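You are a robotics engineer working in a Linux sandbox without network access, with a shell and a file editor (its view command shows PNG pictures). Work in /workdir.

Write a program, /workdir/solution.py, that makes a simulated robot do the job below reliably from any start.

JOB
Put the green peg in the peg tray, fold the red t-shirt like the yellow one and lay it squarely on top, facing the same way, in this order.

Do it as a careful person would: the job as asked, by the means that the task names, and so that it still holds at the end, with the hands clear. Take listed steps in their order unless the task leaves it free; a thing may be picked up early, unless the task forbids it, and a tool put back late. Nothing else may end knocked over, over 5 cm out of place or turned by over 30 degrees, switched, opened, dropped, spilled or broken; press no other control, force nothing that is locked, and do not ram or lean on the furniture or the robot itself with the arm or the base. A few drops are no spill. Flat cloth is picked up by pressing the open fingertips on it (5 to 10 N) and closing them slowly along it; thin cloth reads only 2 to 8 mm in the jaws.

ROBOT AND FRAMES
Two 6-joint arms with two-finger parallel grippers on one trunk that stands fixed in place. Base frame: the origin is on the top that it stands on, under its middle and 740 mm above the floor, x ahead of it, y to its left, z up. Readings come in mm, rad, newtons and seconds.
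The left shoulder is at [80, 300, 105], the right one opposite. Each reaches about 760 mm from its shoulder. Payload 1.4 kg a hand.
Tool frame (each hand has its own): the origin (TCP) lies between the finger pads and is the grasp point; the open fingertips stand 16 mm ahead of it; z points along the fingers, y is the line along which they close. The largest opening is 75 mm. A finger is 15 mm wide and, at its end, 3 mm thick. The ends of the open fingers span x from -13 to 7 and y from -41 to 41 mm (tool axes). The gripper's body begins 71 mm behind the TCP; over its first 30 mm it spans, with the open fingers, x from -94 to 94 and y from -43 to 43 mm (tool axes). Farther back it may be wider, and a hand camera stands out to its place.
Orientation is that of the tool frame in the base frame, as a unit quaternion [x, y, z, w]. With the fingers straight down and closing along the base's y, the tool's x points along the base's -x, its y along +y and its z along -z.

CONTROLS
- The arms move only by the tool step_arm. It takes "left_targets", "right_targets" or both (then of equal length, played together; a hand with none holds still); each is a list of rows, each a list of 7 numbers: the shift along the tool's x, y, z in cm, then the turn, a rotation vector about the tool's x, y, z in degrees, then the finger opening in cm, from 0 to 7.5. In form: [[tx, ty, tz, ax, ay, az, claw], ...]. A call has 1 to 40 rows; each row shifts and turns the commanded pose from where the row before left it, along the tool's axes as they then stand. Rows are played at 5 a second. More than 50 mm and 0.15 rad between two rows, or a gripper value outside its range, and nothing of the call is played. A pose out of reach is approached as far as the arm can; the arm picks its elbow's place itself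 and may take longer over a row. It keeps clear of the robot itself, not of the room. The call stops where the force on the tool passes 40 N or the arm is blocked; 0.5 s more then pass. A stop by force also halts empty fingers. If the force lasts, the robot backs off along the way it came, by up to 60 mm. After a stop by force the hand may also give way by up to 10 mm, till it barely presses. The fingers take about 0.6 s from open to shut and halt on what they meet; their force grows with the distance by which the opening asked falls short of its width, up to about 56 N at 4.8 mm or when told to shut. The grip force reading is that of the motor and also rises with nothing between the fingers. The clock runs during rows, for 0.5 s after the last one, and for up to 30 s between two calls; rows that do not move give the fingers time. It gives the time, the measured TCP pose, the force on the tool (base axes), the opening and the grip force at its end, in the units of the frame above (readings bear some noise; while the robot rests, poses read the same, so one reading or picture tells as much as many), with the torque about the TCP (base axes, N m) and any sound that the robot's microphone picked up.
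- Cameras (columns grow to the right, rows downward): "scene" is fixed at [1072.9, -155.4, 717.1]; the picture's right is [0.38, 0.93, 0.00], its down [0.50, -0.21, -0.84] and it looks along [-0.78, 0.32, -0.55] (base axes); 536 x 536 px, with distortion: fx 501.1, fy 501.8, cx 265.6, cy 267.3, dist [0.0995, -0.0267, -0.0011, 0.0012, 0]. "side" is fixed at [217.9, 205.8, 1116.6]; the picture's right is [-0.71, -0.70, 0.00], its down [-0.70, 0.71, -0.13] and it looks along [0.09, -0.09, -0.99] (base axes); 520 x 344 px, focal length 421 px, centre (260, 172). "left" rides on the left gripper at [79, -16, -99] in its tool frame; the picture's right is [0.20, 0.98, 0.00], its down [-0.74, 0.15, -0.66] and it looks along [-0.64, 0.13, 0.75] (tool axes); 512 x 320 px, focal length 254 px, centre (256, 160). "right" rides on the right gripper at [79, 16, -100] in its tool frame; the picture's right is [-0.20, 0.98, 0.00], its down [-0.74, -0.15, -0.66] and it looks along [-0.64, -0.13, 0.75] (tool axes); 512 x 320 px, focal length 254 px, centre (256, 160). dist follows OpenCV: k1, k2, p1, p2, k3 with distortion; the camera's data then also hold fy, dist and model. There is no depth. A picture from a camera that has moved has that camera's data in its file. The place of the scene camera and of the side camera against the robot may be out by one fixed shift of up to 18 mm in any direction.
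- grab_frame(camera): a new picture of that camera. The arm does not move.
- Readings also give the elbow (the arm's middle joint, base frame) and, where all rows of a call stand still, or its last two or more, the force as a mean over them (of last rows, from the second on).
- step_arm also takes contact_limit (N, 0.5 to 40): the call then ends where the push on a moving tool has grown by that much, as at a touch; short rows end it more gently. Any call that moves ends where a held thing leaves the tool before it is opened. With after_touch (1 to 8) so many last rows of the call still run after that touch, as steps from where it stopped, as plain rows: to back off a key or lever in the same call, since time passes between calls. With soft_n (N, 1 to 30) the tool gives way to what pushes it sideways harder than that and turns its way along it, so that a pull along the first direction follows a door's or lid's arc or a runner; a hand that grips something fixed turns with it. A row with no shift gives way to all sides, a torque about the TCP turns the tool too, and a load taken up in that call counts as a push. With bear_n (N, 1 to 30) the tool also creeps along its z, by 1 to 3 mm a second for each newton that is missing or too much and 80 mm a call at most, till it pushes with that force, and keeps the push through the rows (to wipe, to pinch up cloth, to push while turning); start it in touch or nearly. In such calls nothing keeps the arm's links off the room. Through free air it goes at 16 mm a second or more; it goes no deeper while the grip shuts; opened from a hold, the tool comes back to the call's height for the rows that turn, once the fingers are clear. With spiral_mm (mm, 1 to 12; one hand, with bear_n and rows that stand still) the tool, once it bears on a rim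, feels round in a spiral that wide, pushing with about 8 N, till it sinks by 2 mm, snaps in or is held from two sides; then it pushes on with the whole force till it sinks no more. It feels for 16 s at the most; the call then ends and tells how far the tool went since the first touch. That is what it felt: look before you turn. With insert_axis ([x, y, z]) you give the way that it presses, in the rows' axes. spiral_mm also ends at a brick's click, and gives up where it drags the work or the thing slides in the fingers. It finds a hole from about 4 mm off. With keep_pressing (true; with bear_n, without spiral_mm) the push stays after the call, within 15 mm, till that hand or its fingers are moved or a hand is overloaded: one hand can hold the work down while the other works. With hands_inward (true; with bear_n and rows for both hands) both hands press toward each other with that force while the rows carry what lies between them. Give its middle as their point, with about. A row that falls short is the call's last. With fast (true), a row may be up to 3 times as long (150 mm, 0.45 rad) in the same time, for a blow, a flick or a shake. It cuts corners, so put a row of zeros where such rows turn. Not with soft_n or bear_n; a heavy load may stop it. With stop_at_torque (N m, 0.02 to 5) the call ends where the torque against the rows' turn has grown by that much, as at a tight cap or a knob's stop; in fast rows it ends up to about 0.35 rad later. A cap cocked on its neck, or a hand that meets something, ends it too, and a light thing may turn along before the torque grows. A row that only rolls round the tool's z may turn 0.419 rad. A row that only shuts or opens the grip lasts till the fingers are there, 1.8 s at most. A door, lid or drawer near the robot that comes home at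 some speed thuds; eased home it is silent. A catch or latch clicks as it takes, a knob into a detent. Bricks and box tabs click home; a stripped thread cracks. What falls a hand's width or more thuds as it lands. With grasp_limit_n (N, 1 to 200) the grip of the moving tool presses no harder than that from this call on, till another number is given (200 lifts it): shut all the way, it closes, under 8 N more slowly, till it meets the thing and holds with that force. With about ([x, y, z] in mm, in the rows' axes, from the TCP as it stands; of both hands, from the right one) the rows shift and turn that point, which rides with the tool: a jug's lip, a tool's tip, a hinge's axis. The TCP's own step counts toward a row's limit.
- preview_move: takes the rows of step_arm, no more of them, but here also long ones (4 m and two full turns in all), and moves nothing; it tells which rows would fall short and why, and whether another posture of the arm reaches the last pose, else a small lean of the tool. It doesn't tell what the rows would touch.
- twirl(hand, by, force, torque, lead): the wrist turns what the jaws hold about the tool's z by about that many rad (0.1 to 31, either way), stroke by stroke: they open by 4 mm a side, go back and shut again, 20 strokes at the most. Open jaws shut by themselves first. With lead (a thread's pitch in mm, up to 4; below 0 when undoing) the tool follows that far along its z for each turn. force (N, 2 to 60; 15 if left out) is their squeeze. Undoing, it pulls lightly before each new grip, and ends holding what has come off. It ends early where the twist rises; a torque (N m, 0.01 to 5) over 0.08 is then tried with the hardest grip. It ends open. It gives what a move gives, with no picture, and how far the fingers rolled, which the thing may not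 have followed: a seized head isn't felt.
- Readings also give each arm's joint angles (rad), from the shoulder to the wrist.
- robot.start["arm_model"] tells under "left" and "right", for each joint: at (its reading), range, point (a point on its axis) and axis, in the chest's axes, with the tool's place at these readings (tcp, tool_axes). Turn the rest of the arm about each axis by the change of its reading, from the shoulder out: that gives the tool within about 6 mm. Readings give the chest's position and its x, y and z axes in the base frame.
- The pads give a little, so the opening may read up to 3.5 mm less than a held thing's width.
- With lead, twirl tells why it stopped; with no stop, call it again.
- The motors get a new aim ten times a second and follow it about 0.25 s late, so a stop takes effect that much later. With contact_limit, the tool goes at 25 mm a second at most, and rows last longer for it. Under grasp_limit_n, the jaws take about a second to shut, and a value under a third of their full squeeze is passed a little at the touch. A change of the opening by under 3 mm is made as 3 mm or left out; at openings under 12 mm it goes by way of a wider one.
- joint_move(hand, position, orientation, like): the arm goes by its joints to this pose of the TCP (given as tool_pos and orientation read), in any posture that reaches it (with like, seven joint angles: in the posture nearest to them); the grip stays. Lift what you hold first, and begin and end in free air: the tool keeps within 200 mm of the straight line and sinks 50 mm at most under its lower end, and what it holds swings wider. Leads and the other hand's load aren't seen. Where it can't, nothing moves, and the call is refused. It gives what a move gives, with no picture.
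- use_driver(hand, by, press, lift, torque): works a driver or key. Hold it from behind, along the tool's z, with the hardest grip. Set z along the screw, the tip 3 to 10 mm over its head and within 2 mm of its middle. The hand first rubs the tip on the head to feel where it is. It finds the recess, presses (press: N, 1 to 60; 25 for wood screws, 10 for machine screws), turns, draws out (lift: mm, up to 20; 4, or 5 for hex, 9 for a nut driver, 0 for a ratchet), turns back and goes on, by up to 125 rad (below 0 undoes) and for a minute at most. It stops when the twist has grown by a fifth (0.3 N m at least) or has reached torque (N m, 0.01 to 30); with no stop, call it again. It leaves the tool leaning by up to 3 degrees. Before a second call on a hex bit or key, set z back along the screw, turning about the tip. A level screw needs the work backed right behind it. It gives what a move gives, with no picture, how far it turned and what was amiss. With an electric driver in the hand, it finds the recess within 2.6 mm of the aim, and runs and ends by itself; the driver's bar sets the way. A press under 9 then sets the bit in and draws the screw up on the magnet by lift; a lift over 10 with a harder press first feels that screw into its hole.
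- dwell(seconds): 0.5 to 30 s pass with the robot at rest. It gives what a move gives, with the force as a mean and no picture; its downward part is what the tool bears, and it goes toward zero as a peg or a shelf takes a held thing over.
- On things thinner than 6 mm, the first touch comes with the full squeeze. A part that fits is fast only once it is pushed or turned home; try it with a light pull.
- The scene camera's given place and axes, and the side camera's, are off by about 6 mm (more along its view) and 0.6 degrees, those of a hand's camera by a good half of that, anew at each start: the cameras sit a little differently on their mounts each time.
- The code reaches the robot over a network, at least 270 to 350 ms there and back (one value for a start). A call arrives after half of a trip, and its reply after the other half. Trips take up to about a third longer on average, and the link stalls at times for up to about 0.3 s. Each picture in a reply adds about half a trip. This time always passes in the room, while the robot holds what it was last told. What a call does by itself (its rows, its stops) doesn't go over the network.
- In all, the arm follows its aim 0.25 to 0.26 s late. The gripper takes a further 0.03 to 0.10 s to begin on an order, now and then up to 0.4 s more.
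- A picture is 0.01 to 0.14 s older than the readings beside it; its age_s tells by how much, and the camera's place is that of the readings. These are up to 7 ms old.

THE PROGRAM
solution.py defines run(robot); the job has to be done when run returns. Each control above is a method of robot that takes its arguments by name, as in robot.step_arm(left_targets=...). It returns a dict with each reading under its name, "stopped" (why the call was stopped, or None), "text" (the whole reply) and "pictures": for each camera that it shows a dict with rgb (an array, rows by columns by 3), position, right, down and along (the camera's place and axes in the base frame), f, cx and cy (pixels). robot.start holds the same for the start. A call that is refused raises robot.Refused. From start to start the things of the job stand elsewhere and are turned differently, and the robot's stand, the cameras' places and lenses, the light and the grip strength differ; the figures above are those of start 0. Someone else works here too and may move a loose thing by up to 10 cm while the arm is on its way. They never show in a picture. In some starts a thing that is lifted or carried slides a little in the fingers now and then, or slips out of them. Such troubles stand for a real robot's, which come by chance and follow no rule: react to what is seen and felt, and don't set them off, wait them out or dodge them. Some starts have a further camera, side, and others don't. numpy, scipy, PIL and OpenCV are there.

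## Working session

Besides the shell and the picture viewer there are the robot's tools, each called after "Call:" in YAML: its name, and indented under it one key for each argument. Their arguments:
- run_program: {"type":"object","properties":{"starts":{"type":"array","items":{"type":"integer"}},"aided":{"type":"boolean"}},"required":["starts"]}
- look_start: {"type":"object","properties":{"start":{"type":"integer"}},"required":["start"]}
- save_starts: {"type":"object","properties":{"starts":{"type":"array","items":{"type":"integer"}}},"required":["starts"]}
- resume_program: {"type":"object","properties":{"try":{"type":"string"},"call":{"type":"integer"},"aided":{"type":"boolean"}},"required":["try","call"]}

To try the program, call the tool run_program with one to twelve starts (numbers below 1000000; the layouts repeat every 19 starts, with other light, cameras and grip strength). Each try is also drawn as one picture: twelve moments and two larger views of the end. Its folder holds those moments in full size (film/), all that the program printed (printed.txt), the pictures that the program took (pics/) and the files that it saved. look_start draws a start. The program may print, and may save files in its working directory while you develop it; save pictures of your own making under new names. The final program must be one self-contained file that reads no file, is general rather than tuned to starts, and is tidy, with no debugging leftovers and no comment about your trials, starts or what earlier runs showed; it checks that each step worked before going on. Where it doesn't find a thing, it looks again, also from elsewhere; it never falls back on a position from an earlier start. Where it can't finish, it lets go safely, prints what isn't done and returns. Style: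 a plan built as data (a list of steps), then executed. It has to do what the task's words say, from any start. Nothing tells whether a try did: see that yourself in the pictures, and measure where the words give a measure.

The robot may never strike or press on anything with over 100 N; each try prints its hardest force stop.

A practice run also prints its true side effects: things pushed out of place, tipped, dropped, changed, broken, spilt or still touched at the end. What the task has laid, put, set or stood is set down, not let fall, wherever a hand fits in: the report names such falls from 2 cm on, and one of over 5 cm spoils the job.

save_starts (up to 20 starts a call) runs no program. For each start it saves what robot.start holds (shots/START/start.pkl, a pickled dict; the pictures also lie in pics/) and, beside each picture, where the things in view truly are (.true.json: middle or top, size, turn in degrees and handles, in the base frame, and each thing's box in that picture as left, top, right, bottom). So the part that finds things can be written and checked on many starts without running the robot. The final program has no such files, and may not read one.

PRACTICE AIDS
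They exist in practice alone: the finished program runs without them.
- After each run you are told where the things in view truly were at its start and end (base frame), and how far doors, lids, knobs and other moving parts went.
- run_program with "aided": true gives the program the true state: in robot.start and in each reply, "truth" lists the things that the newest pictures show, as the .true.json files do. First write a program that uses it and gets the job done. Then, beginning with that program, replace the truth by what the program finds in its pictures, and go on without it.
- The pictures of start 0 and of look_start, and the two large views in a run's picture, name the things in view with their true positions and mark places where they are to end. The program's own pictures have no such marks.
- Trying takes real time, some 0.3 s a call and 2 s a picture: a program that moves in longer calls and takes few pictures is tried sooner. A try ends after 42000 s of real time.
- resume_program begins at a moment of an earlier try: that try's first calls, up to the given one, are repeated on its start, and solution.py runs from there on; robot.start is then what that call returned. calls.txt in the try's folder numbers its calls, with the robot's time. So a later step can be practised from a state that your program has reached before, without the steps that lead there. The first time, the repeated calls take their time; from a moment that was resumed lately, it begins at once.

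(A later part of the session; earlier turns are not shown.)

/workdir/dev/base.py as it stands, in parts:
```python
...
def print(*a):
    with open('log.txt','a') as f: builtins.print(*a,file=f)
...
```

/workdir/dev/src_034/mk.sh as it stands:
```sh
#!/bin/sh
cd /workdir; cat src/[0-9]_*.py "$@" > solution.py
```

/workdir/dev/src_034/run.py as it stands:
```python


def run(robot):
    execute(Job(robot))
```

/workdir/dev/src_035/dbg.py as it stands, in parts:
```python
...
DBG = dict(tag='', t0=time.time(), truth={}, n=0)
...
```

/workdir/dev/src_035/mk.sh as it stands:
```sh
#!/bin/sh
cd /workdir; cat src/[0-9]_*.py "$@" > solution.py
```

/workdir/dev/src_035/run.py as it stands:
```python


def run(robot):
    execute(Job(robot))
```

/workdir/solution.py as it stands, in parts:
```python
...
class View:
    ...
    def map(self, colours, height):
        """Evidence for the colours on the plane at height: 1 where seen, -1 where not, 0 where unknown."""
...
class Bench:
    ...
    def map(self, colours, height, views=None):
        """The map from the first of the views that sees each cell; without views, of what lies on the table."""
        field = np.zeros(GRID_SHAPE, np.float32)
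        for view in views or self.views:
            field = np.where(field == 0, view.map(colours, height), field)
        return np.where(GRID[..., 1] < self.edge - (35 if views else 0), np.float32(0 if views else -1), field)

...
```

```bash
cd /workdir && src/mk.sh src/dbg.py dev/r21.py && (python3 dev/fake2.py $(seq 0 18) > /tmp/f1.txt 2>&1); grep "WARN\|SETB\|SHORT\|Not done\|Error" /tmp/f1.txt | cut -c1-200 | head; grep -c "^Done" /tmp/f1.txt; src/mk.sh src/run.py; python3 -m pyflakes solution.py 2>&1 | head; python3 - <<'EOF'
import ast,re,collections
s=open('/workdir/solution.py').read(); t=ast.parse(s)
names=[n.name for n in ast.walk(t) if isinstance(n,(ast.FunctionDef,ast.ClassDef))]+[x.id for n in t.body if isinstance(n,ast.Assign) for tg in n.targets for x in ast.walk(tg) if isinstance(x,ast.Name)]
print('used once:',[n for n in set(names) if len(re.findall(r'\b%s\b'%n,s))<2]); print(len(s.splitlines()),'lines; longest',max(map(len,s.splitlines())))
print([l for l in s.splitlines() if re.search(r'open\(|truth|DBG|log\(|pickle|trial|run 0',l)])
EOF
rm -rf dev/src_038; cp -r src dev/src_038
```

```text
WARN open_heap OWN right [  22.2 -287.7  122.3]
19
python3.13: No module named pyflakes
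used once: ['run']
1330 lines; longest 136
['            trials = np.array([wrists] + [wrists - part * step * min(1, 0.3 / (np.abs(step).max() + 1e-9))', '            costs = (residuals(trials) ** 2).sum(1)', '            wrists = trials[costs.argmin()]', '        logs = np.log(cv2.GaussianBlur(np.float32(picture["rgb"]), (0, 0), 0.7) + 4)', '    def heap_is_open(self):']
```

Call:
run_program:
  starts: [551,552,553,554,555,556,557,558,559,560,561,562]

```text
start 551: the program ran to its end; ended at 249 s after 92 calls; force stops 0; side effects: none; picture: runs/038_start551/film.png
truly, at the start (base frame, mm): green peg middle [252.0, -82.0, 8.0], turned 65.0 degrees; peg tray top [421.0, 533.0, 5.0], turned 42.0 degrees; red t-shirt middle [318.0, 105.0, 26.0], its own corners (two of the hem, then the upper outer ends) [[306.0, 119.0, 1.0], [310.0, 52.0, 1.0], [313.0, 10.0, 5.0], [293.0, 200.0, 1.0]], the middle of its top edge [266.0, 2.0, 1.0], 24% lying open; folded yellow t-shirt middle [606.0, 292.0, 31.0], turned 46.0 degrees; folded blue t-shirt middle [605.0, 289.0, 10.0], turned 43.0 degrees; peg tray middle [421.0, 533.0, 15.0], turned 42.0 degrees; blue peg middle [410.0, 552.0, 13.0], turned 45.0 degrees
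truly, at the end (base frame, mm): green peg middle [443.0, 528.0, 13.0], turned -135.0 degrees; peg tray top [421.0, 533.0, 5.0], turned 42.0 degrees; red t-shirt middle [600.0, 278.0, 53.0], its own corners (two of the hem, then the upper outer ends) [[545.0, 332.0, 43.0], [553.0, 374.0, 43.0], [566.0, 278.0, 52.0], [611.0, 321.0, 43.0]], the middle of its top edge [514.0, 353.0, 46.0], 27% lying open; blue peg middle [410.0, 552.0, 13.0], turned 45.0 degrees; peg tray middle [421.0, 533.0, 15.0], turned 42.0 degrees
Done.

start 552: the program ran to its end; ended at 242 s after 92 calls; force stops 0; side effects: none; picture: runs/038_start552/film.png
truly, at the start (base frame, mm): green peg middle [206.0, -194.0, 8.0], turned 13.0 degrees; peg tray top [354.0, 400.0, 5.0], turned 45.0 degrees; red t-shirt middle [334.0, 126.0, 26.0], its own corners (two of the hem, then the upper outer ends) [[331.0, 145.0, 1.0], [298.0, 87.0, 1.0], [278.0, 50.0, 5.0], [365.0, 220.0, 1.0]], the middle of its top edge [235.0, 68.0, 1.0], 24% lying open; peg tray middle [354.0, 400.0, 15.0], turned 45.0 degrees; blue peg middle [342.0, 420.0, 13.0], turned 48.0 degrees; folded yellow t-shirt middle [573.0, 264.0, 31.0], turned 41.0 degrees; folded blue t-shirt middle [575.0, 263.0, 10.0], turned 38.0 degrees
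truly, at the end (base frame, mm): green peg middle [365.0, 390.0, 13.0], turned 44.0 degrees; peg tray top [354.0, 400.0, 5.0], turned 45.0 degrees; red t-shirt middle [582.0, 262.0, 54.0], its own corners (two of the hem, then the upper outer ends) [[507.0, 317.0, 43.0], [517.0, 345.0, 44.0], [536.0, 269.0, 60.0], [611.0, 288.0, 43.0]], the middle of its top edge [500.0, 329.0, 51.0], 27% lying open; blue peg middle [342.0, 420.0, 13.0], turned 48.0 degrees; peg tray middle [354.0, 400.0, 15.0], turned 45.0 degrees
Done.

start 553: the program ran to its end; ended at 258 s after 95 calls; force stops 0; side effects: none; picture: runs/038_start553/film.png
truly, at the start (base frame, mm): green peg middle [263.0, -172.0, 8.0], turned -179.0 degrees; peg tray top [401.0, 439.0, 5.0], turned 61.0 degrees; red t-shirt middle [369.0, 138.0, 26.0], its own corners (two of the hem, then the upper outer ends) [[369.0, 157.0, 1.0], [328.0, 104.0, 1.0], [302.0, 70.0, 5.0], [414.0, 226.0, 1.0]], the middle of its top edge [262.0, 95.0, 1.0], 24% lying open; peg tray middle [401.0, 439.0, 15.0], turned 61.0 degrees; blue peg middle [384.0, 454.0, 13.0], turned 64.0 degrees; folded yellow t-shirt middle [663.0, 351.0, 31.0], turned 50.0 degrees; folded blue t-shirt middle [658.0, 347.0, 10.0], turned 47.0 degrees
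truly, at the end (base frame, mm): green peg middle [416.0, 434.0, 13.0], turned 67.0 degrees; peg tray top [403.0, 438.0, 5.0], turned 60.0 degrees; red t-shirt middle [648.0, 345.0, 54.0], its own corners (two of the hem, then the upper outer ends) [[588.0, 402.0, 43.0], [585.0, 437.0, 43.0], [599.0, 341.0, 55.0], [650.0, 391.0, 43.0]], the middle of its top edge [561.0, 406.0, 49.0], 27% lying open; blue peg middle [387.0, 453.0, 13.0], turned 64.0 degrees; peg tray middle [403.0, 438.0, 15.0], turned 60.0 degrees
Done.

start 554: the program ran to its end; ended at 255 s after 95 calls; force stops 0; side effects: none; picture: runs/038_start554/film.png
truly, at the start (base frame, mm): green peg middle [315.0, -24.0, 8.0], turned 12.0 degrees; peg tray top [390.0, 568.0, 5.0], turned 9.0 degrees; red t-shirt middle [294.0, 173.0, 26.0], its own corners (two of the hem, then the upper outer ends) [[281.0, 187.0, 1.0], [284.0, 121.0, 1.0], [287.0, 78.0, 5.0], [270.0, 269.0, 1.0]], the middle of its top edge [241.0, 71.0, 1.0], 24% lying open; peg tray middle [390.0, 568.0, 15.0], turned 9.0 degrees; folded yellow t-shirt middle [660.0, 421.0, 31.0], turned 41.0 degrees; folded blue t-shirt middle [661.0, 420.0, 10.0], turned 39.0 degrees; blue peg middle [391.0, 590.0, 13.0], turned 12.0 degrees
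truly, at the end (base frame, mm): green peg middle [388.0, 555.0, 13.0], turned 9.0 degrees; peg tray top [390.0, 568.0, 5.0], turned 9.0 degrees; red t-shirt middle [641.0, 429.0, 54.0], its own corners (two of the hem, then the upper outer ends) [[572.0, 477.0, 43.0], [562.0, 503.0, 43.0], [600.0, 412.0, 52.0], [640.0, 472.0, 42.0]], the middle of its top edge [543.0, 483.0, 46.0], 27% lying open; blue peg middle [391.0, 590.0, 13.0], turned 12.0 degrees; peg tray middle [390.0, 568.0, 15.0], turned 9.0 degrees
Done.

start 555: the program ran to its end; ended at 244 s after 92 calls; force stops 0; side effects: none; picture: runs/038_start555/film.png
truly, at the start (base frame, mm): green peg middle [235.0, -58.0, 8.0], turned 9.0 degrees; peg tray top [349.0, 503.0, 5.0], turned 50.0 degrees; red t-shirt middle [322.0, 81.0, 26.0], its own corners (two of the hem, then the upper outer ends) [[316.0, 99.0, 1.0], [296.0, 35.0, 1.0], [283.0, -5.0, 5.0], [333.0, 179.0, 1.0]], the middle of its top edge [237.0, 4.0, 1.0], 24% lying open; peg tray middle [349.0, 503.0, 15.0], turned 50.0 degrees; folded yellow t-shirt middle [615.0, 364.0, 31.0], turned 46.0 degrees; folded blue t-shirt middle [614.0, 361.0, 10.0], turned 43.0 degrees; blue peg middle [336.0, 521.0, 13.0], turned 53.0 degrees
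truly, at the end (base frame, mm): green peg middle [356.0, 495.0, 13.0], turned 51.0 degrees; peg tray top [349.0, 503.0, 5.0], turned 50.0 degrees; red t-shirt middle [622.0, 353.0, 54.0], its own corners (two of the hem, then the upper outer ends) [[549.0, 405.0, 43.0], [565.0, 447.0, 46.0], [585.0, 367.0, 53.0], [633.0, 404.0, 42.0]], the middle of its top edge [537.0, 421.0, 43.0], 27% lying open; blue peg middle [336.0, 521.0, 13.0], turned 53.0 degrees; peg tray middle [349.0, 503.0, 15.0], turned 50.0 degrees
Done.

start 556: the program ran to its end; ended at 238 s after 90 calls; force stops 0; side effects: none; picture: runs/038_start556/film.png
truly, at the start (base frame, mm): green peg middle [181.0, -95.0, 8.0], turned 174.0 degrees; peg tray top [321.0, 423.0, 5.0], turned 76.0 degrees; red t-shirt middle [230.0, 71.0, 26.0], its own corners (two of the hem, then the upper outer ends) [[219.0, 87.0, 1.0], [213.0, 20.0, 1.0], [210.0, -22.0, 5.0], [219.0, 169.0, 1.0]], the middle of its top edge [163.0, -23.0, 1.0], 24% lying open; folded yellow t-shirt middle [541.0, 309.0, 31.0], turned 52.0 degrees; folded blue t-shirt middle [536.0, 304.0, 10.0], turned 50.0 degrees; peg tray middle [321.0, 423.0, 15.0], turned 76.0 degrees; blue peg middle [301.0, 433.0, 13.0], turned 79.0 degrees
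truly, at the end (base frame, mm): green peg middle [337.0, 422.0, 13.0], turned -100.0 degrees; peg tray top [321.0, 423.0, 5.0], turned 76.0 degrees; red t-shirt middle [543.0, 285.0, 53.0], its own corners (two of the hem, then the upper outer ends) [[505.0, 356.0, 43.0], [513.0, 394.0, 43.0], [504.0, 287.0, 57.0], [567.0, 340.0, 42.0]], the middle of its top edge [458.0, 360.0, 44.0], 27% lying open; blue peg middle [301.0, 433.0, 13.0], turned 79.0 degrees; peg tray middle [321.0, 423.0, 15.0], turned 76.0 degrees
Done.

start 557: the program ran to its end; ended at 256 s after 96 calls; force stops 0; side effects: none; picture: runs/038_start557/film.png
truly, at the start (base frame, mm): green peg middle [191.0, -144.0, 8.0], turned 41.0 degrees; peg tray top [422.0, 605.0, 5.0], turned 17.0 degrees; red t-shirt middle [394.0, 234.0, 26.0], its own corners (two of the hem, then the upper outer ends) [[389.0, 253.0, 1.0], [361.0, 192.0, 1.0], [344.0, 153.0, 5.0], [416.0, 331.0, 1.0]], the middle of its top edge [300.0, 168.0, 1.0], 24% lying open; folded yellow t-shirt middle [658.0, 424.0, 31.0], turned 53.0 degrees; folded blue t-shirt middle [652.0, 419.0, 10.0], turned 50.0 degrees; peg tray middle [422.0, 605.0, 15.0], turned 17.0 degrees; blue peg middle [420.0, 627.0, 13.0], turned 20.0 degrees
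truly, at the end (base frame, mm): green peg middle [434.0, 596.0, 13.0], turned -162.0 degrees; peg tray top [422.0, 605.0, 5.0], turned 17.0 degrees; red t-shirt middle [656.0, 428.0, 53.0], its own corners (two of the hem, then the upper outer ends) [[578.0, 443.0, 43.0], [589.0, 486.0, 43.0], [594.0, 424.0, 53.0], [656.0, 464.0, 43.0]], the middle of its top edge [552.0, 486.0, 43.0], 30% lying open; blue peg middle [420.0, 627.0, 13.0], turned 20.0 degrees; peg tray middle [422.0, 605.0, 15.0], turned 17.0 degrees
Done.

start 558: the program ran to its end; ended at 259 s after 95 calls; force stops 0; side effects: none; picture: runs/038_start558/film.png
truly, at the start (base frame, mm): green peg middle [225.0, 153.0, 8.0], turned -87.0 degrees; peg tray top [386.0, 538.0, 5.0], turned 30.0 degrees; red t-shirt middle [406.0, 141.0, 26.0], its own corners (two of the hem, then the upper outer ends) [[400.0, 159.0, 1.0], [377.0, 96.0, 1.0], [363.0, 56.0, 5.0], [420.0, 239.0, 1.0]], the middle of its top edge [317.0, 67.0, 1.0], 24% lying open; peg tray middle [386.0, 538.0, 15.0], turned 30.0 degrees; blue peg middle [379.0, 560.0, 13.0], turned 33.0 degrees; folded yellow t-shirt middle [691.0, 381.0, 31.0], turned 52.0 degrees; folded blue t-shirt middle [685.0, 376.0, 10.0], turned 50.0 degrees
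truly, at the end (base frame, mm): green peg middle [388.0, 528.0, 13.0], turned 28.0 degrees; peg tray top [386.0, 538.0, 5.0], turned 30.0 degrees; red t-shirt middle [685.0, 382.0, 52.0], its own corners (two of the hem, then the upper outer ends) [[623.0, 439.0, 44.0], [640.0, 463.0, 43.0], [674.0, 361.0, 51.0], [678.0, 445.0, 43.0]], the middle of its top edge [590.0, 448.0, 43.0], 28% lying open; blue peg middle [379.0, 560.0, 13.0], turned 33.0 degrees; peg tray middle [386.0, 538.0, 15.0], turned 30.0 degrees
Done.

start 559: the program ran to its end; ended at 251 s after 98 calls; force stops 0; side effects: none; picture: runs/038_start559/film.png
truly, at the start (base frame, mm): green peg middle [117.0, 15.0, 8.0], turned 165.0 degrees; peg tray top [410.0, 508.0, 5.0], turned 29.0 degrees; red t-shirt middle [405.0, 144.0, 26.0], its own corners (two of the hem, then the upper outer ends) [[401.0, 162.0, 1.0], [372.0, 102.0, 1.0], [355.0, 63.0, 5.0], [429.0, 240.0, 1.0]], the middle of its top edge [310.0, 79.0, 1.0], 24% lying open; peg tray middle [410.0, 508.0, 15.0], turned 29.0 degrees; blue peg middle [404.0, 530.0, 13.0], turned 32.0 degrees; folded yellow t-shirt middle [672.0, 448.0, 31.0], turned 46.0 degrees; folded blue t-shirt middle [671.0, 445.0, 10.0], turned 43.0 degrees
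truly, at the end (base frame, mm): green peg middle [414.0, 504.0, 13.0], turned -150.0 degrees; peg tray top [410.0, 508.0, 5.0], turned 29.0 degrees; red t-shirt middle [669.0, 446.0, 55.0], its own corners (two of the hem, then the upper outer ends) [[618.0, 499.0, 43.0], [628.0, 556.0, 49.0], [632.0, 437.0, 53.0], [672.0, 513.0, 42.0]], the middle of its top edge [569.0, 501.0, 44.0], 27% lying open; blue peg middle [404.0, 530.0, 13.0], turned 32.0 degrees; peg tray middle [410.0, 508.0, 15.0], turned 29.0 degrees
Done.

start 560: the program ran to its end; ended at 257 s after 96 calls; force stops 0; side effects: none; picture: runs/038_start560/film.png
truly, at the start (base frame, mm): green peg middle [317.0, -69.0, 8.0], turned -4.0 degrees; peg tray top [485.0, 485.0, 5.0], turned 32.0 degrees; red t-shirt middle [353.0, 203.0, 26.0], its own corners (two of the hem, then the upper outer ends) [[342.0, 218.0, 1.0], [336.0, 152.0, 1.0], [334.0, 110.0, 5.0], [341.0, 301.0, 1.0]], the middle of its top edge [287.0, 109.0, 1.0], 24% lying open; peg tray middle [485.0, 485.0, 15.0], turned 32.0 degrees; blue peg middle [477.0, 506.0, 13.0], turned 35.0 degrees; folded yellow t-shirt middle [676.0, 366.0, 31.0], turned 45.0 degrees; folded blue t-shirt middle [675.0, 363.0, 10.0], turned 43.0 degrees
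truly, at the end (base frame, mm): green peg middle [503.0, 473.0, 13.0], turned 35.0 degrees; peg tray top [486.0, 484.0, 5.0], turned 32.0 degrees; red t-shirt middle [675.0, 349.0, 54.0], its own corners (two of the hem, then the upper outer ends) [[611.0, 402.0, 43.0], [633.0, 436.0, 49.0], [635.0, 338.0, 51.0], [674.0, 408.0, 42.0]], the middle of its top edge [583.0, 415.0, 46.0], 27% lying open; blue peg middle [479.0, 505.0, 13.0], turned 35.0 degrees; peg tray middle [486.0, 484.0, 15.0], turned 32.0 degrees
Done.

start 561: the program ran to its end; ended at 236 s after 89 calls; force stops 0; side effects: none; picture: runs/038_start561/film.png
truly, at the start (base frame, mm): green peg middle [196.0, -209.0, 8.0], turned 64.0 degrees; peg tray top [485.0, 513.0, 5.0], turned 62.0 degrees; red t-shirt middle [347.0, 131.0, 26.0], its own corners (two of the hem, then the upper outer ends) [[336.0, 147.0, 1.0], [332.0, 80.0, 1.0], [330.0, 38.0, 5.0], [334.0, 229.0, 1.0]], the middle of its top edge [283.0, 36.0, 1.0], 24% lying open; folded yellow t-shirt middle [562.0, 252.0, 31.0], turned 49.0 degrees; folded blue t-shirt middle [558.0, 249.0, 10.0], turned 47.0 degrees; peg tray middle [485.0, 513.0, 15.0], turned 62.0 degrees; blue peg middle [468.0, 528.0, 13.0], turned 65.0 degrees
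truly, at the end (base frame, mm): green peg middle [516.0, 520.0, 25.0], turned -117.0 degrees; peg tray top [485.0, 513.0, 5.0], turned 62.0 degrees; red t-shirt middle [559.0, 244.0, 54.0], its own corners (two of the hem, then the upper outer ends) [[499.0, 300.0, 43.0], [518.0, 326.0, 43.0], [534.0, 243.0, 51.0], [568.0, 303.0, 42.0]], the middle of its top edge [471.0, 322.0, 43.0], 28% lying open; blue peg middle [468.0, 528.0, 13.0], turned 65.0 degrees; peg tray middle [485.0, 513.0, 15.0], turned 62.0 degrees
Done.

start 562: the program ran to its end; ended at 286 s after 111 calls; force stops 0; side effects: none; picture: runs/038_start562/film.png
truly, at the start (base frame, mm): green peg middle [171.0, 18.0, 8.0], turned -142.0 degrees; peg tray top [388.0, 495.0, 5.0], turned 28.0 degrees; red t-shirt middle [348.0, 209.0, 26.0], its own corners (two of the hem, then the upper outer ends) [[343.0, 227.0, 1.0], [314.0, 167.0, 1.0], [296.0, 129.0, 5.0], [373.0, 304.0, 1.0]], the middle of its top edge [252.0, 145.0, 1.0], 24% lying open; peg tray middle [388.0, 495.0, 15.0], turned 28.0 degrees; blue peg middle [382.0, 516.0, 13.0], turned 31.0 degrees; folded yellow t-shirt middle [666.0, 438.0, 31.0], turned 51.0 degrees; folded blue t-shirt middle [661.0, 433.0, 10.0], turned 49.0 degrees
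truly, at the end (base frame, mm): green peg middle [389.0, 488.0, 13.0], turned 29.0 degrees; peg tray top [388.0, 495.0, 5.0], turned 28.0 degrees; red t-shirt middle [647.0, 442.0, 52.0], its own corners (two of the hem, then the upper outer ends) [[562.0, 460.0, 43.0], [562.0, 514.0, 44.0], [581.0, 432.0, 50.0], [665.0, 461.0, 43.0]], the middle of its top edge [551.0, 506.0, 52.0], 29% lying open; blue peg middle [382.0, 516.0, 13.0], turned 31.0 degrees; peg tray middle [388.0, 495.0, 15.0], turned 28.0 degrees
Done.
```

```bash
cd /workdir && ls runs | tail -30
```

```text
035_start535
035_start536
035_start537
035_start538
035_start539
035_start540
035_start541
035_start542
035_start543
036_start10
036_start104
036_start13
036_start6
036_start97
037_start0
037_start1
037_start2
037_start3
038_start551
038_start552
038_start553
038_start554
038_start555
038_start556
038_start557
038_start558
038_start559
038_start560
038_start561
038_start562
```

```bash
cd /workdir && cat src/4_work.py
```

```text
# ------------------------------------------------------------------------- looking and taking

HOVER, PRESS, LEFT_END = 42.0, 5.0, -170.0
LOOKOUTS = (-0.6, -1.4, -2.0)

# Where the fingers go down: their middle, the line along which they close, their opening, the step to a fuller hold,
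# the least thickness that counts as one, how far the hand moves while they close, so that one finger can stay where
# it is, the way they should point, and the tool axes found for it.
Pinch = namedtuple("Pinch", "point closing opening deeper least sweep pointing axes",
                   defaults=(0, np.zeros(3), 1.8, np.zeros(3), -UP, None))

# A place for each hand, with the turn since the pinch and the way the fingers point.  With a hinge, the hand may
# only swing about that line of the cloth.
Station = namedtuple("Station", "places turn pointing hinge", defaults=(0.0, -UP, None))


def attitude(closing, pointing):
    tilt = np.cross(-UP, unit(pointing))
    upright = np.column_stack([left_of(closing), closing, -UP])
    return Rotation.from_rotvec(unit(tilt) * math.asin(min(1.0, length(tilt)))).as_matrix() @ upright


def goal_at(station, hand, pinch, miss):
    turn = turned(station.turn)
    wishes = list(zip(np.eye(3), attitude(turn @ pinch.closing, station.pointing).T, (1, 1, 1.5)))
    if station.hinge is not None:
        wishes.append((station.hinge @ pinch.axes, turn @ station.hinge, 3))
    return Goal(station.places[hand] + miss, wishes)


class Bench:
    """The robot at its table: looks at it, and takes hold of things where the hand cameras see them.

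    The overview is the picture of a fixed camera.  A hand's miss is what has to be added to a place in the overview
    for that hand to get there.
    """

    def __init__(self, robot):
        self.robot, self.arms = robot, Arms(robot)
        self.whites = {camera: View(camera, picture, self.arms).white
                       for camera, picture in robot.start["pictures"].items()}
        self.fixed = [camera for camera in ("side", "scene") if camera in self.whites]
        self.offset, self.views, self.edge, self.doubted = np.zeros(3), [], None, set()
        self.misses = {hand: np.zeros(3) for hand in HANDS}
        self.pinches, self.deeper, self.posture, self.pending, self.taken = {}, {}, {}, [], None

    def grab(self, camera):
        picture = self.robot.grab_frame(camera=camera)["pictures"][camera]
        view = View(camera, picture, self.arms, self.whites[camera], self.offset * (camera == self.fixed[0]))
        self.whites[camera] = view.white
        return view

    def blindness(self, camera):
        """How much of the table's front part a fixed camera does not see, and a little more for a slanted view."""
        view = self.grab(camera)
        return 0.08 * view.axes[2, 2] - view.sample(0)[1][(np.abs(GRID - at(280, -205)) < (240, 145, 1)).all(2)].mean()

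    def get_bearings(self):
        """Tell from the floor's lines how the wrists truly stand, and choose the fixed camera for the overview."""
        self.arms.travel(OVER_FLOOR, 75)
        for hand in HANDS:
            self.arms.true_up(hand, self.grab(hand).twist())
        self.arms.park()
        self.fixed = sorted(self.fixed, key=self.blindness)

    def look(self, all_round=False):
        """Take a new overview with the arms out of the way; all round, other pictures fill in what it does not show."""
        arms, others = self.arms, []
        if not self.views:
            self.get_bearings()
        arms.park()
        for angle in LOOKOUTS if all_round else ():
            goal = gripping(FOOT["left"] + 270 * toward(angle) + 220 * UP, left_of(toward(angle)))
            arms.travel({"left": arms.solve_afresh("left", goal)}, 0)
            others.append(self.grab("left"))
        arms.park()
        self.views = [self.grab(camera) for camera in self.fixed[:1 + all_round]] + others
        self.edge = self.views[0].front_edge()

    def map(self, colours, height, views=None):
        """The map from the first of the views that sees each cell; without views, of what lies on the table."""
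        field = np.zeros(GRID_SHAPE, np.float32)
        for view in views or self.views:
            field = np.where(field == 0, view.map(colours, height), field)
        return np.where(GRID[..., 1] < self.edge - (35 if views else 0), np.float32(0 if views else -1), field)

    def footprint(self, colours, heights, views=None, gaps=1):
        """What the maps of all the heights show alike, with gaps of so many cells closed.

        That leaves out the flanks of a thing seen at a slant.
        """
        maps = np.array([self.map(colours, height, views) for height in heights])
        closed = ndimage.grey_closing(maps, (1, gaps, gaps))
        return np.where(closed > 0, closed, maps).min(0)

    def find_box(self, colours, heights, size):
        """The thing of these colours that has about this length and width."""
        for views in [self.views] + [[view] for view in self.views[1:]]:
            field = self.footprint(colours, heights, views, 7) * (GRID[..., :2] > (LEFT_END, self.edge)).all(2)
            for outline in blobs(field, 0.3 * size[0] * size[1]):
                box = box_round(outline, max(heights))
                if np.allclose(box.size, size, 0.12, 13):
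                    angles = box.angle + np.radians(np.arange(-6, 7, 1.5))
                    return Box(*fit_shape(field, corners_of(size), box.centre, angles, 16)[:2], size)
        raise Unseen("nothing %s of the right size is in view" % colours[0])

    def find_again(self, view, colours, box, slack=25.0):
        """The box as a hand camera sees it from close by."""
        centre, angle, score = fit_shape(self.map(colours, box.centre[2], [view]), corners_of(box.size), box.centre,
                                         box.angle + np.radians(np.arange(-12, 13, 2)), 50, slack)
        if score < 0.45:
            raise Unseen("the %s thing is not where it was" % colours[0])
        return Box(centre, angle, box.size)

    def cloth(self, *heights):
        outlines = blobs(self.footprint(["red"], heights or [3]), 8000)
        if not outlines:
            raise Unseen("the red t-shirt is not in view")
        return outlines[0]

    def displacement(self, seen, colour, height, point, known):
        """How far from its place in the overview a hand camera's map shows the colour around point.

        If the two do not match, the overview is taken anew; if they still do not, the known displacement stands.
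        """
        half, reach, known = 70, 22, CELL * np.round(known * FLAT / CELL)
        spread = cv2.getGaussianKernel(2 * half + 1, 50 / CELL)
        shift, score = peak(agreement(window(self.map([colour], height, self.views[:1]), point, half + reach),
                                      window(seen, point + known, half) * (spread @ spread.T)), 18.0)
        if score < 0.6 and colour not in self.doubted:
            self.doubted.add(colour)
            raise Setback("the %s t-shirt is not where it was" % colour)
        return known - shift * (score >= 0.6)

    def miss(self, hand, view, point, height):
        """The hand's miss at a point on the cloth.  A slanted view counts for little along its line of sight."""
        known, ray = self.misses[hand] * FLAT, point - view.position
        change = self.displacement(self.map(["red"], height, [view]), "red", height, point, known) - known
        doubt = 1 / (1 + (1.3 * ray[2] / length(ray * FLAT)) ** 4)
        return known + change - doubt * (change @ unit(ray * FLAT)) * unit(ray * FLAT)

    def stance(self, pinches, route=(), ways=(1, -1)):
        """The posture for the pinches, and the pinches with the hands the way round that also suits the route."""
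        arms, options, best = self.arms, [], None
        for hand, pinch in pinches.items():
            goals = [gripping(pinch.point, way * pinch.closing, pinch.pointing) for way in ways]
            options.append([(hand, goal, arms.solve_afresh(hand, goal)) for goal in goals])
        stations = [station for leg in route for station in leg.postures][1::2]
        for choice in itertools.product(*options):
            goals = {hand: goal for hand, goal, _ in choice}
            posture = arms.through({hand: joints for hand, _, joints in choice}, [goals])[0][0]
            (posture,), cost = arms.through(posture, [goals])
            chosen = {hand: pinch._replace(closing=goals[hand].wishes[0][1], axes=pose_of(hand, posture[hand])[1])
                      for hand, pinch in pinches.items()}
            cost = 3 * cost + 0.1 * sum(joints[5] ** 2 for joints in posture.values())
            if stations and (best is None or cost < best[0]):
                cost += 2 * arms.through(posture, [{hand: goal_at(one, hand, pinch, 0) for hand, pinch in chosen.items()}
                                                   for one in stations])[1]
            if best is None or cost < best[0]:
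                best = cost, posture, chosen
        return best[1:]

    def line_up(self, posture, height, aside=None):
        """Hover over the pinches, or aside from them, and find each hand's miss there.  Returns the hands' views."""
        arms, opening = self.arms, max(pinch.opening for pinch in self.pinches.values())
        arms.travel(arms.shifted(posture, {hand: self.misses[hand] + HOVER * UP + (aside or {}).get(hand, 0)
                                           for hand in posture}), opening)
        views = {hand: self.grab(hand) for hand in posture}
        self.misses.update({hand: self.miss(hand, view, self.pinches[hand].point, height) for hand, view in views.items()})
        return views

    def settle(self, posture, opening):
        """Bring the fingertips to just over the posture, correcting for where the joints come to rest."""
        arms = self.arms
        for height in (30, 20):
            arms.move([Leg([arms.shifted(posture, height * UP)], opening, 12)], learn=True)
            if all(length((arms.pose(hand)[0] - pose_of(hand, joints)[0]) * FLAT) < 3 for hand, joints in posture.items()):
                break

    def touch(self, posture, opening, force):
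        """Set the fingertips down on the posture's places, bearing with force."""
        arms = self.arms
        arms.travel(arms.shifted(posture, 45 * UP), opening)
        arms.move([Leg([arms.shifted(posture, 20 * UP)], None, 13), Leg([posture], None, 7),
                   Leg([pressing(posture, force)], None, 9)])

    def pinch(self, posture):
        """Press the open fingertips on the cloth and close them along it.  A slight hold is undone and taken deeper."""
        arms, opening = self.arms, max(pinch.opening for pinch in self.pinches.values())
        self.deeper, self.doubted = {hand: np.zeros(3) for hand in posture}, set()
        for goes_left in (2, 1, 0):
            spot = arms.shifted(posture, {hand: self.misses[hand] + self.deeper[hand] for hand in posture})
            closed = arms.shifted(spot, {hand: pinch.sweep for hand, pinch in self.pinches.items()})
            self.settle(spot, opening)
            arms.move([Leg([arms.shifted(spot, 8 * UP)], opening, 14), Leg([spot], opening, 9),
                       Leg([pressing(spot, PRESS)], opening, 16), Leg([pressing(arms.shifted(closed, -5 * UP), PRESS)], 0, rows=4)])
            slight = [hand for hand, pinch in self.pinches.items() if arms.opening(hand) < pinch.least]
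            if not slight or not goes_left:
                break
            arms.move([Leg([pressing(spot, PRESS)], opening, rows=4), Leg([arms.shifted(spot, 18 * UP)], opening, 16)])
            self.deeper.update({hand: self.deeper[hand] + self.pinches[hand].deeper for hand in slight})
        if min(map(arms.opening, self.pinches)) < HOLDING:
            raise Setback("the fingers caught no cloth")
        self.posture, self.taken = closed, arms.shifted(closed, 15 * UP)
        self.pending = [Leg([arms.shifted(closed, 10 * UP)], 0)]

    def take(self, pinches, route, height=3.0):
        """Pinch the cloth so that it can be led along the route."""
        posture, self.pinches = self.stance(pinches, route)
        self.line_up(posture, height)
        self.pinch(posture)

    def lead(self, route):
        """Take the hands along the route's stations."""
        legs, self.pending = self.pending, []
        for leg in route:
            stations = [{hand: goal_at(station, hand, pinch, self.misses[hand] + turned(station.turn) @ self.deeper[hand])
                         for hand, pinch in self.pinches.items()} for station in leg.postures]
            legs.append(leg._replace(postures=self.arms.through(self.posture, stations)[0]))
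            self.posture = legs[-1].postures[-1]
        self.arms.move(legs, most=WATCHED_ROWS)
        if route[-1].opening == 0 and min(map(self.arms.opening, self.pinches)) < HOLDING:
            raise Setback("the cloth slipped from the fingers")

    def release(self, last, opening, brush=np.zeros(3)):
        """Open the fingers at the last station, moving along brush, draw them back lengthwise and lift them away."""
        middle, self.taken = sum(last.places.values()) / len(last.places), None
        fingers = {hand: pose_of(hand, joints)[1][:, 2] for hand, joints in self.posture.items()}

        def moved(shift, back=0, apart=0):
            return last._replace(places={hand: place + shift - back * fingers[hand]
                                         + unit(place - middle) * max(0, apart - length(place - middle))
                                         for hand, place in last.places.items()})

        try:
            self.lead([Leg([moved(0.4 * brush + UP)], opening, rows=2), Leg([moved(brush + 12 * UP)], opening, 25),
                       Leg([moved(brush + 14 * UP, 45), moved(brush + 55 * UP, 55, 120)], opening)])
        except Setback:
            self.let_go()

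    def let_go(self):
        """Open the hands and lift them clear.  What they hold up in the air is first set down where it was taken."""
        arms, taken, self.taken = self.arms, self.taken, None
        tips = [arms.pose(hand)[0] for hand in taken or () if arms.opening(hand) > HOLDING]
        if any(tip[2] > 50 or tip[1] < self.edge + 30 for tip in tips):
            with contextlib.suppress(Setback):
                arms.travel(taken, None)
        posture = arms.at_work()
        if posture:
            arms.move([Leg([arms.shifted(posture, 2 * UP)], 40, rows=3), Leg([arms.raised(posture)], 40, 30)],
                      learn=True, grasp_limit_n=200)
```

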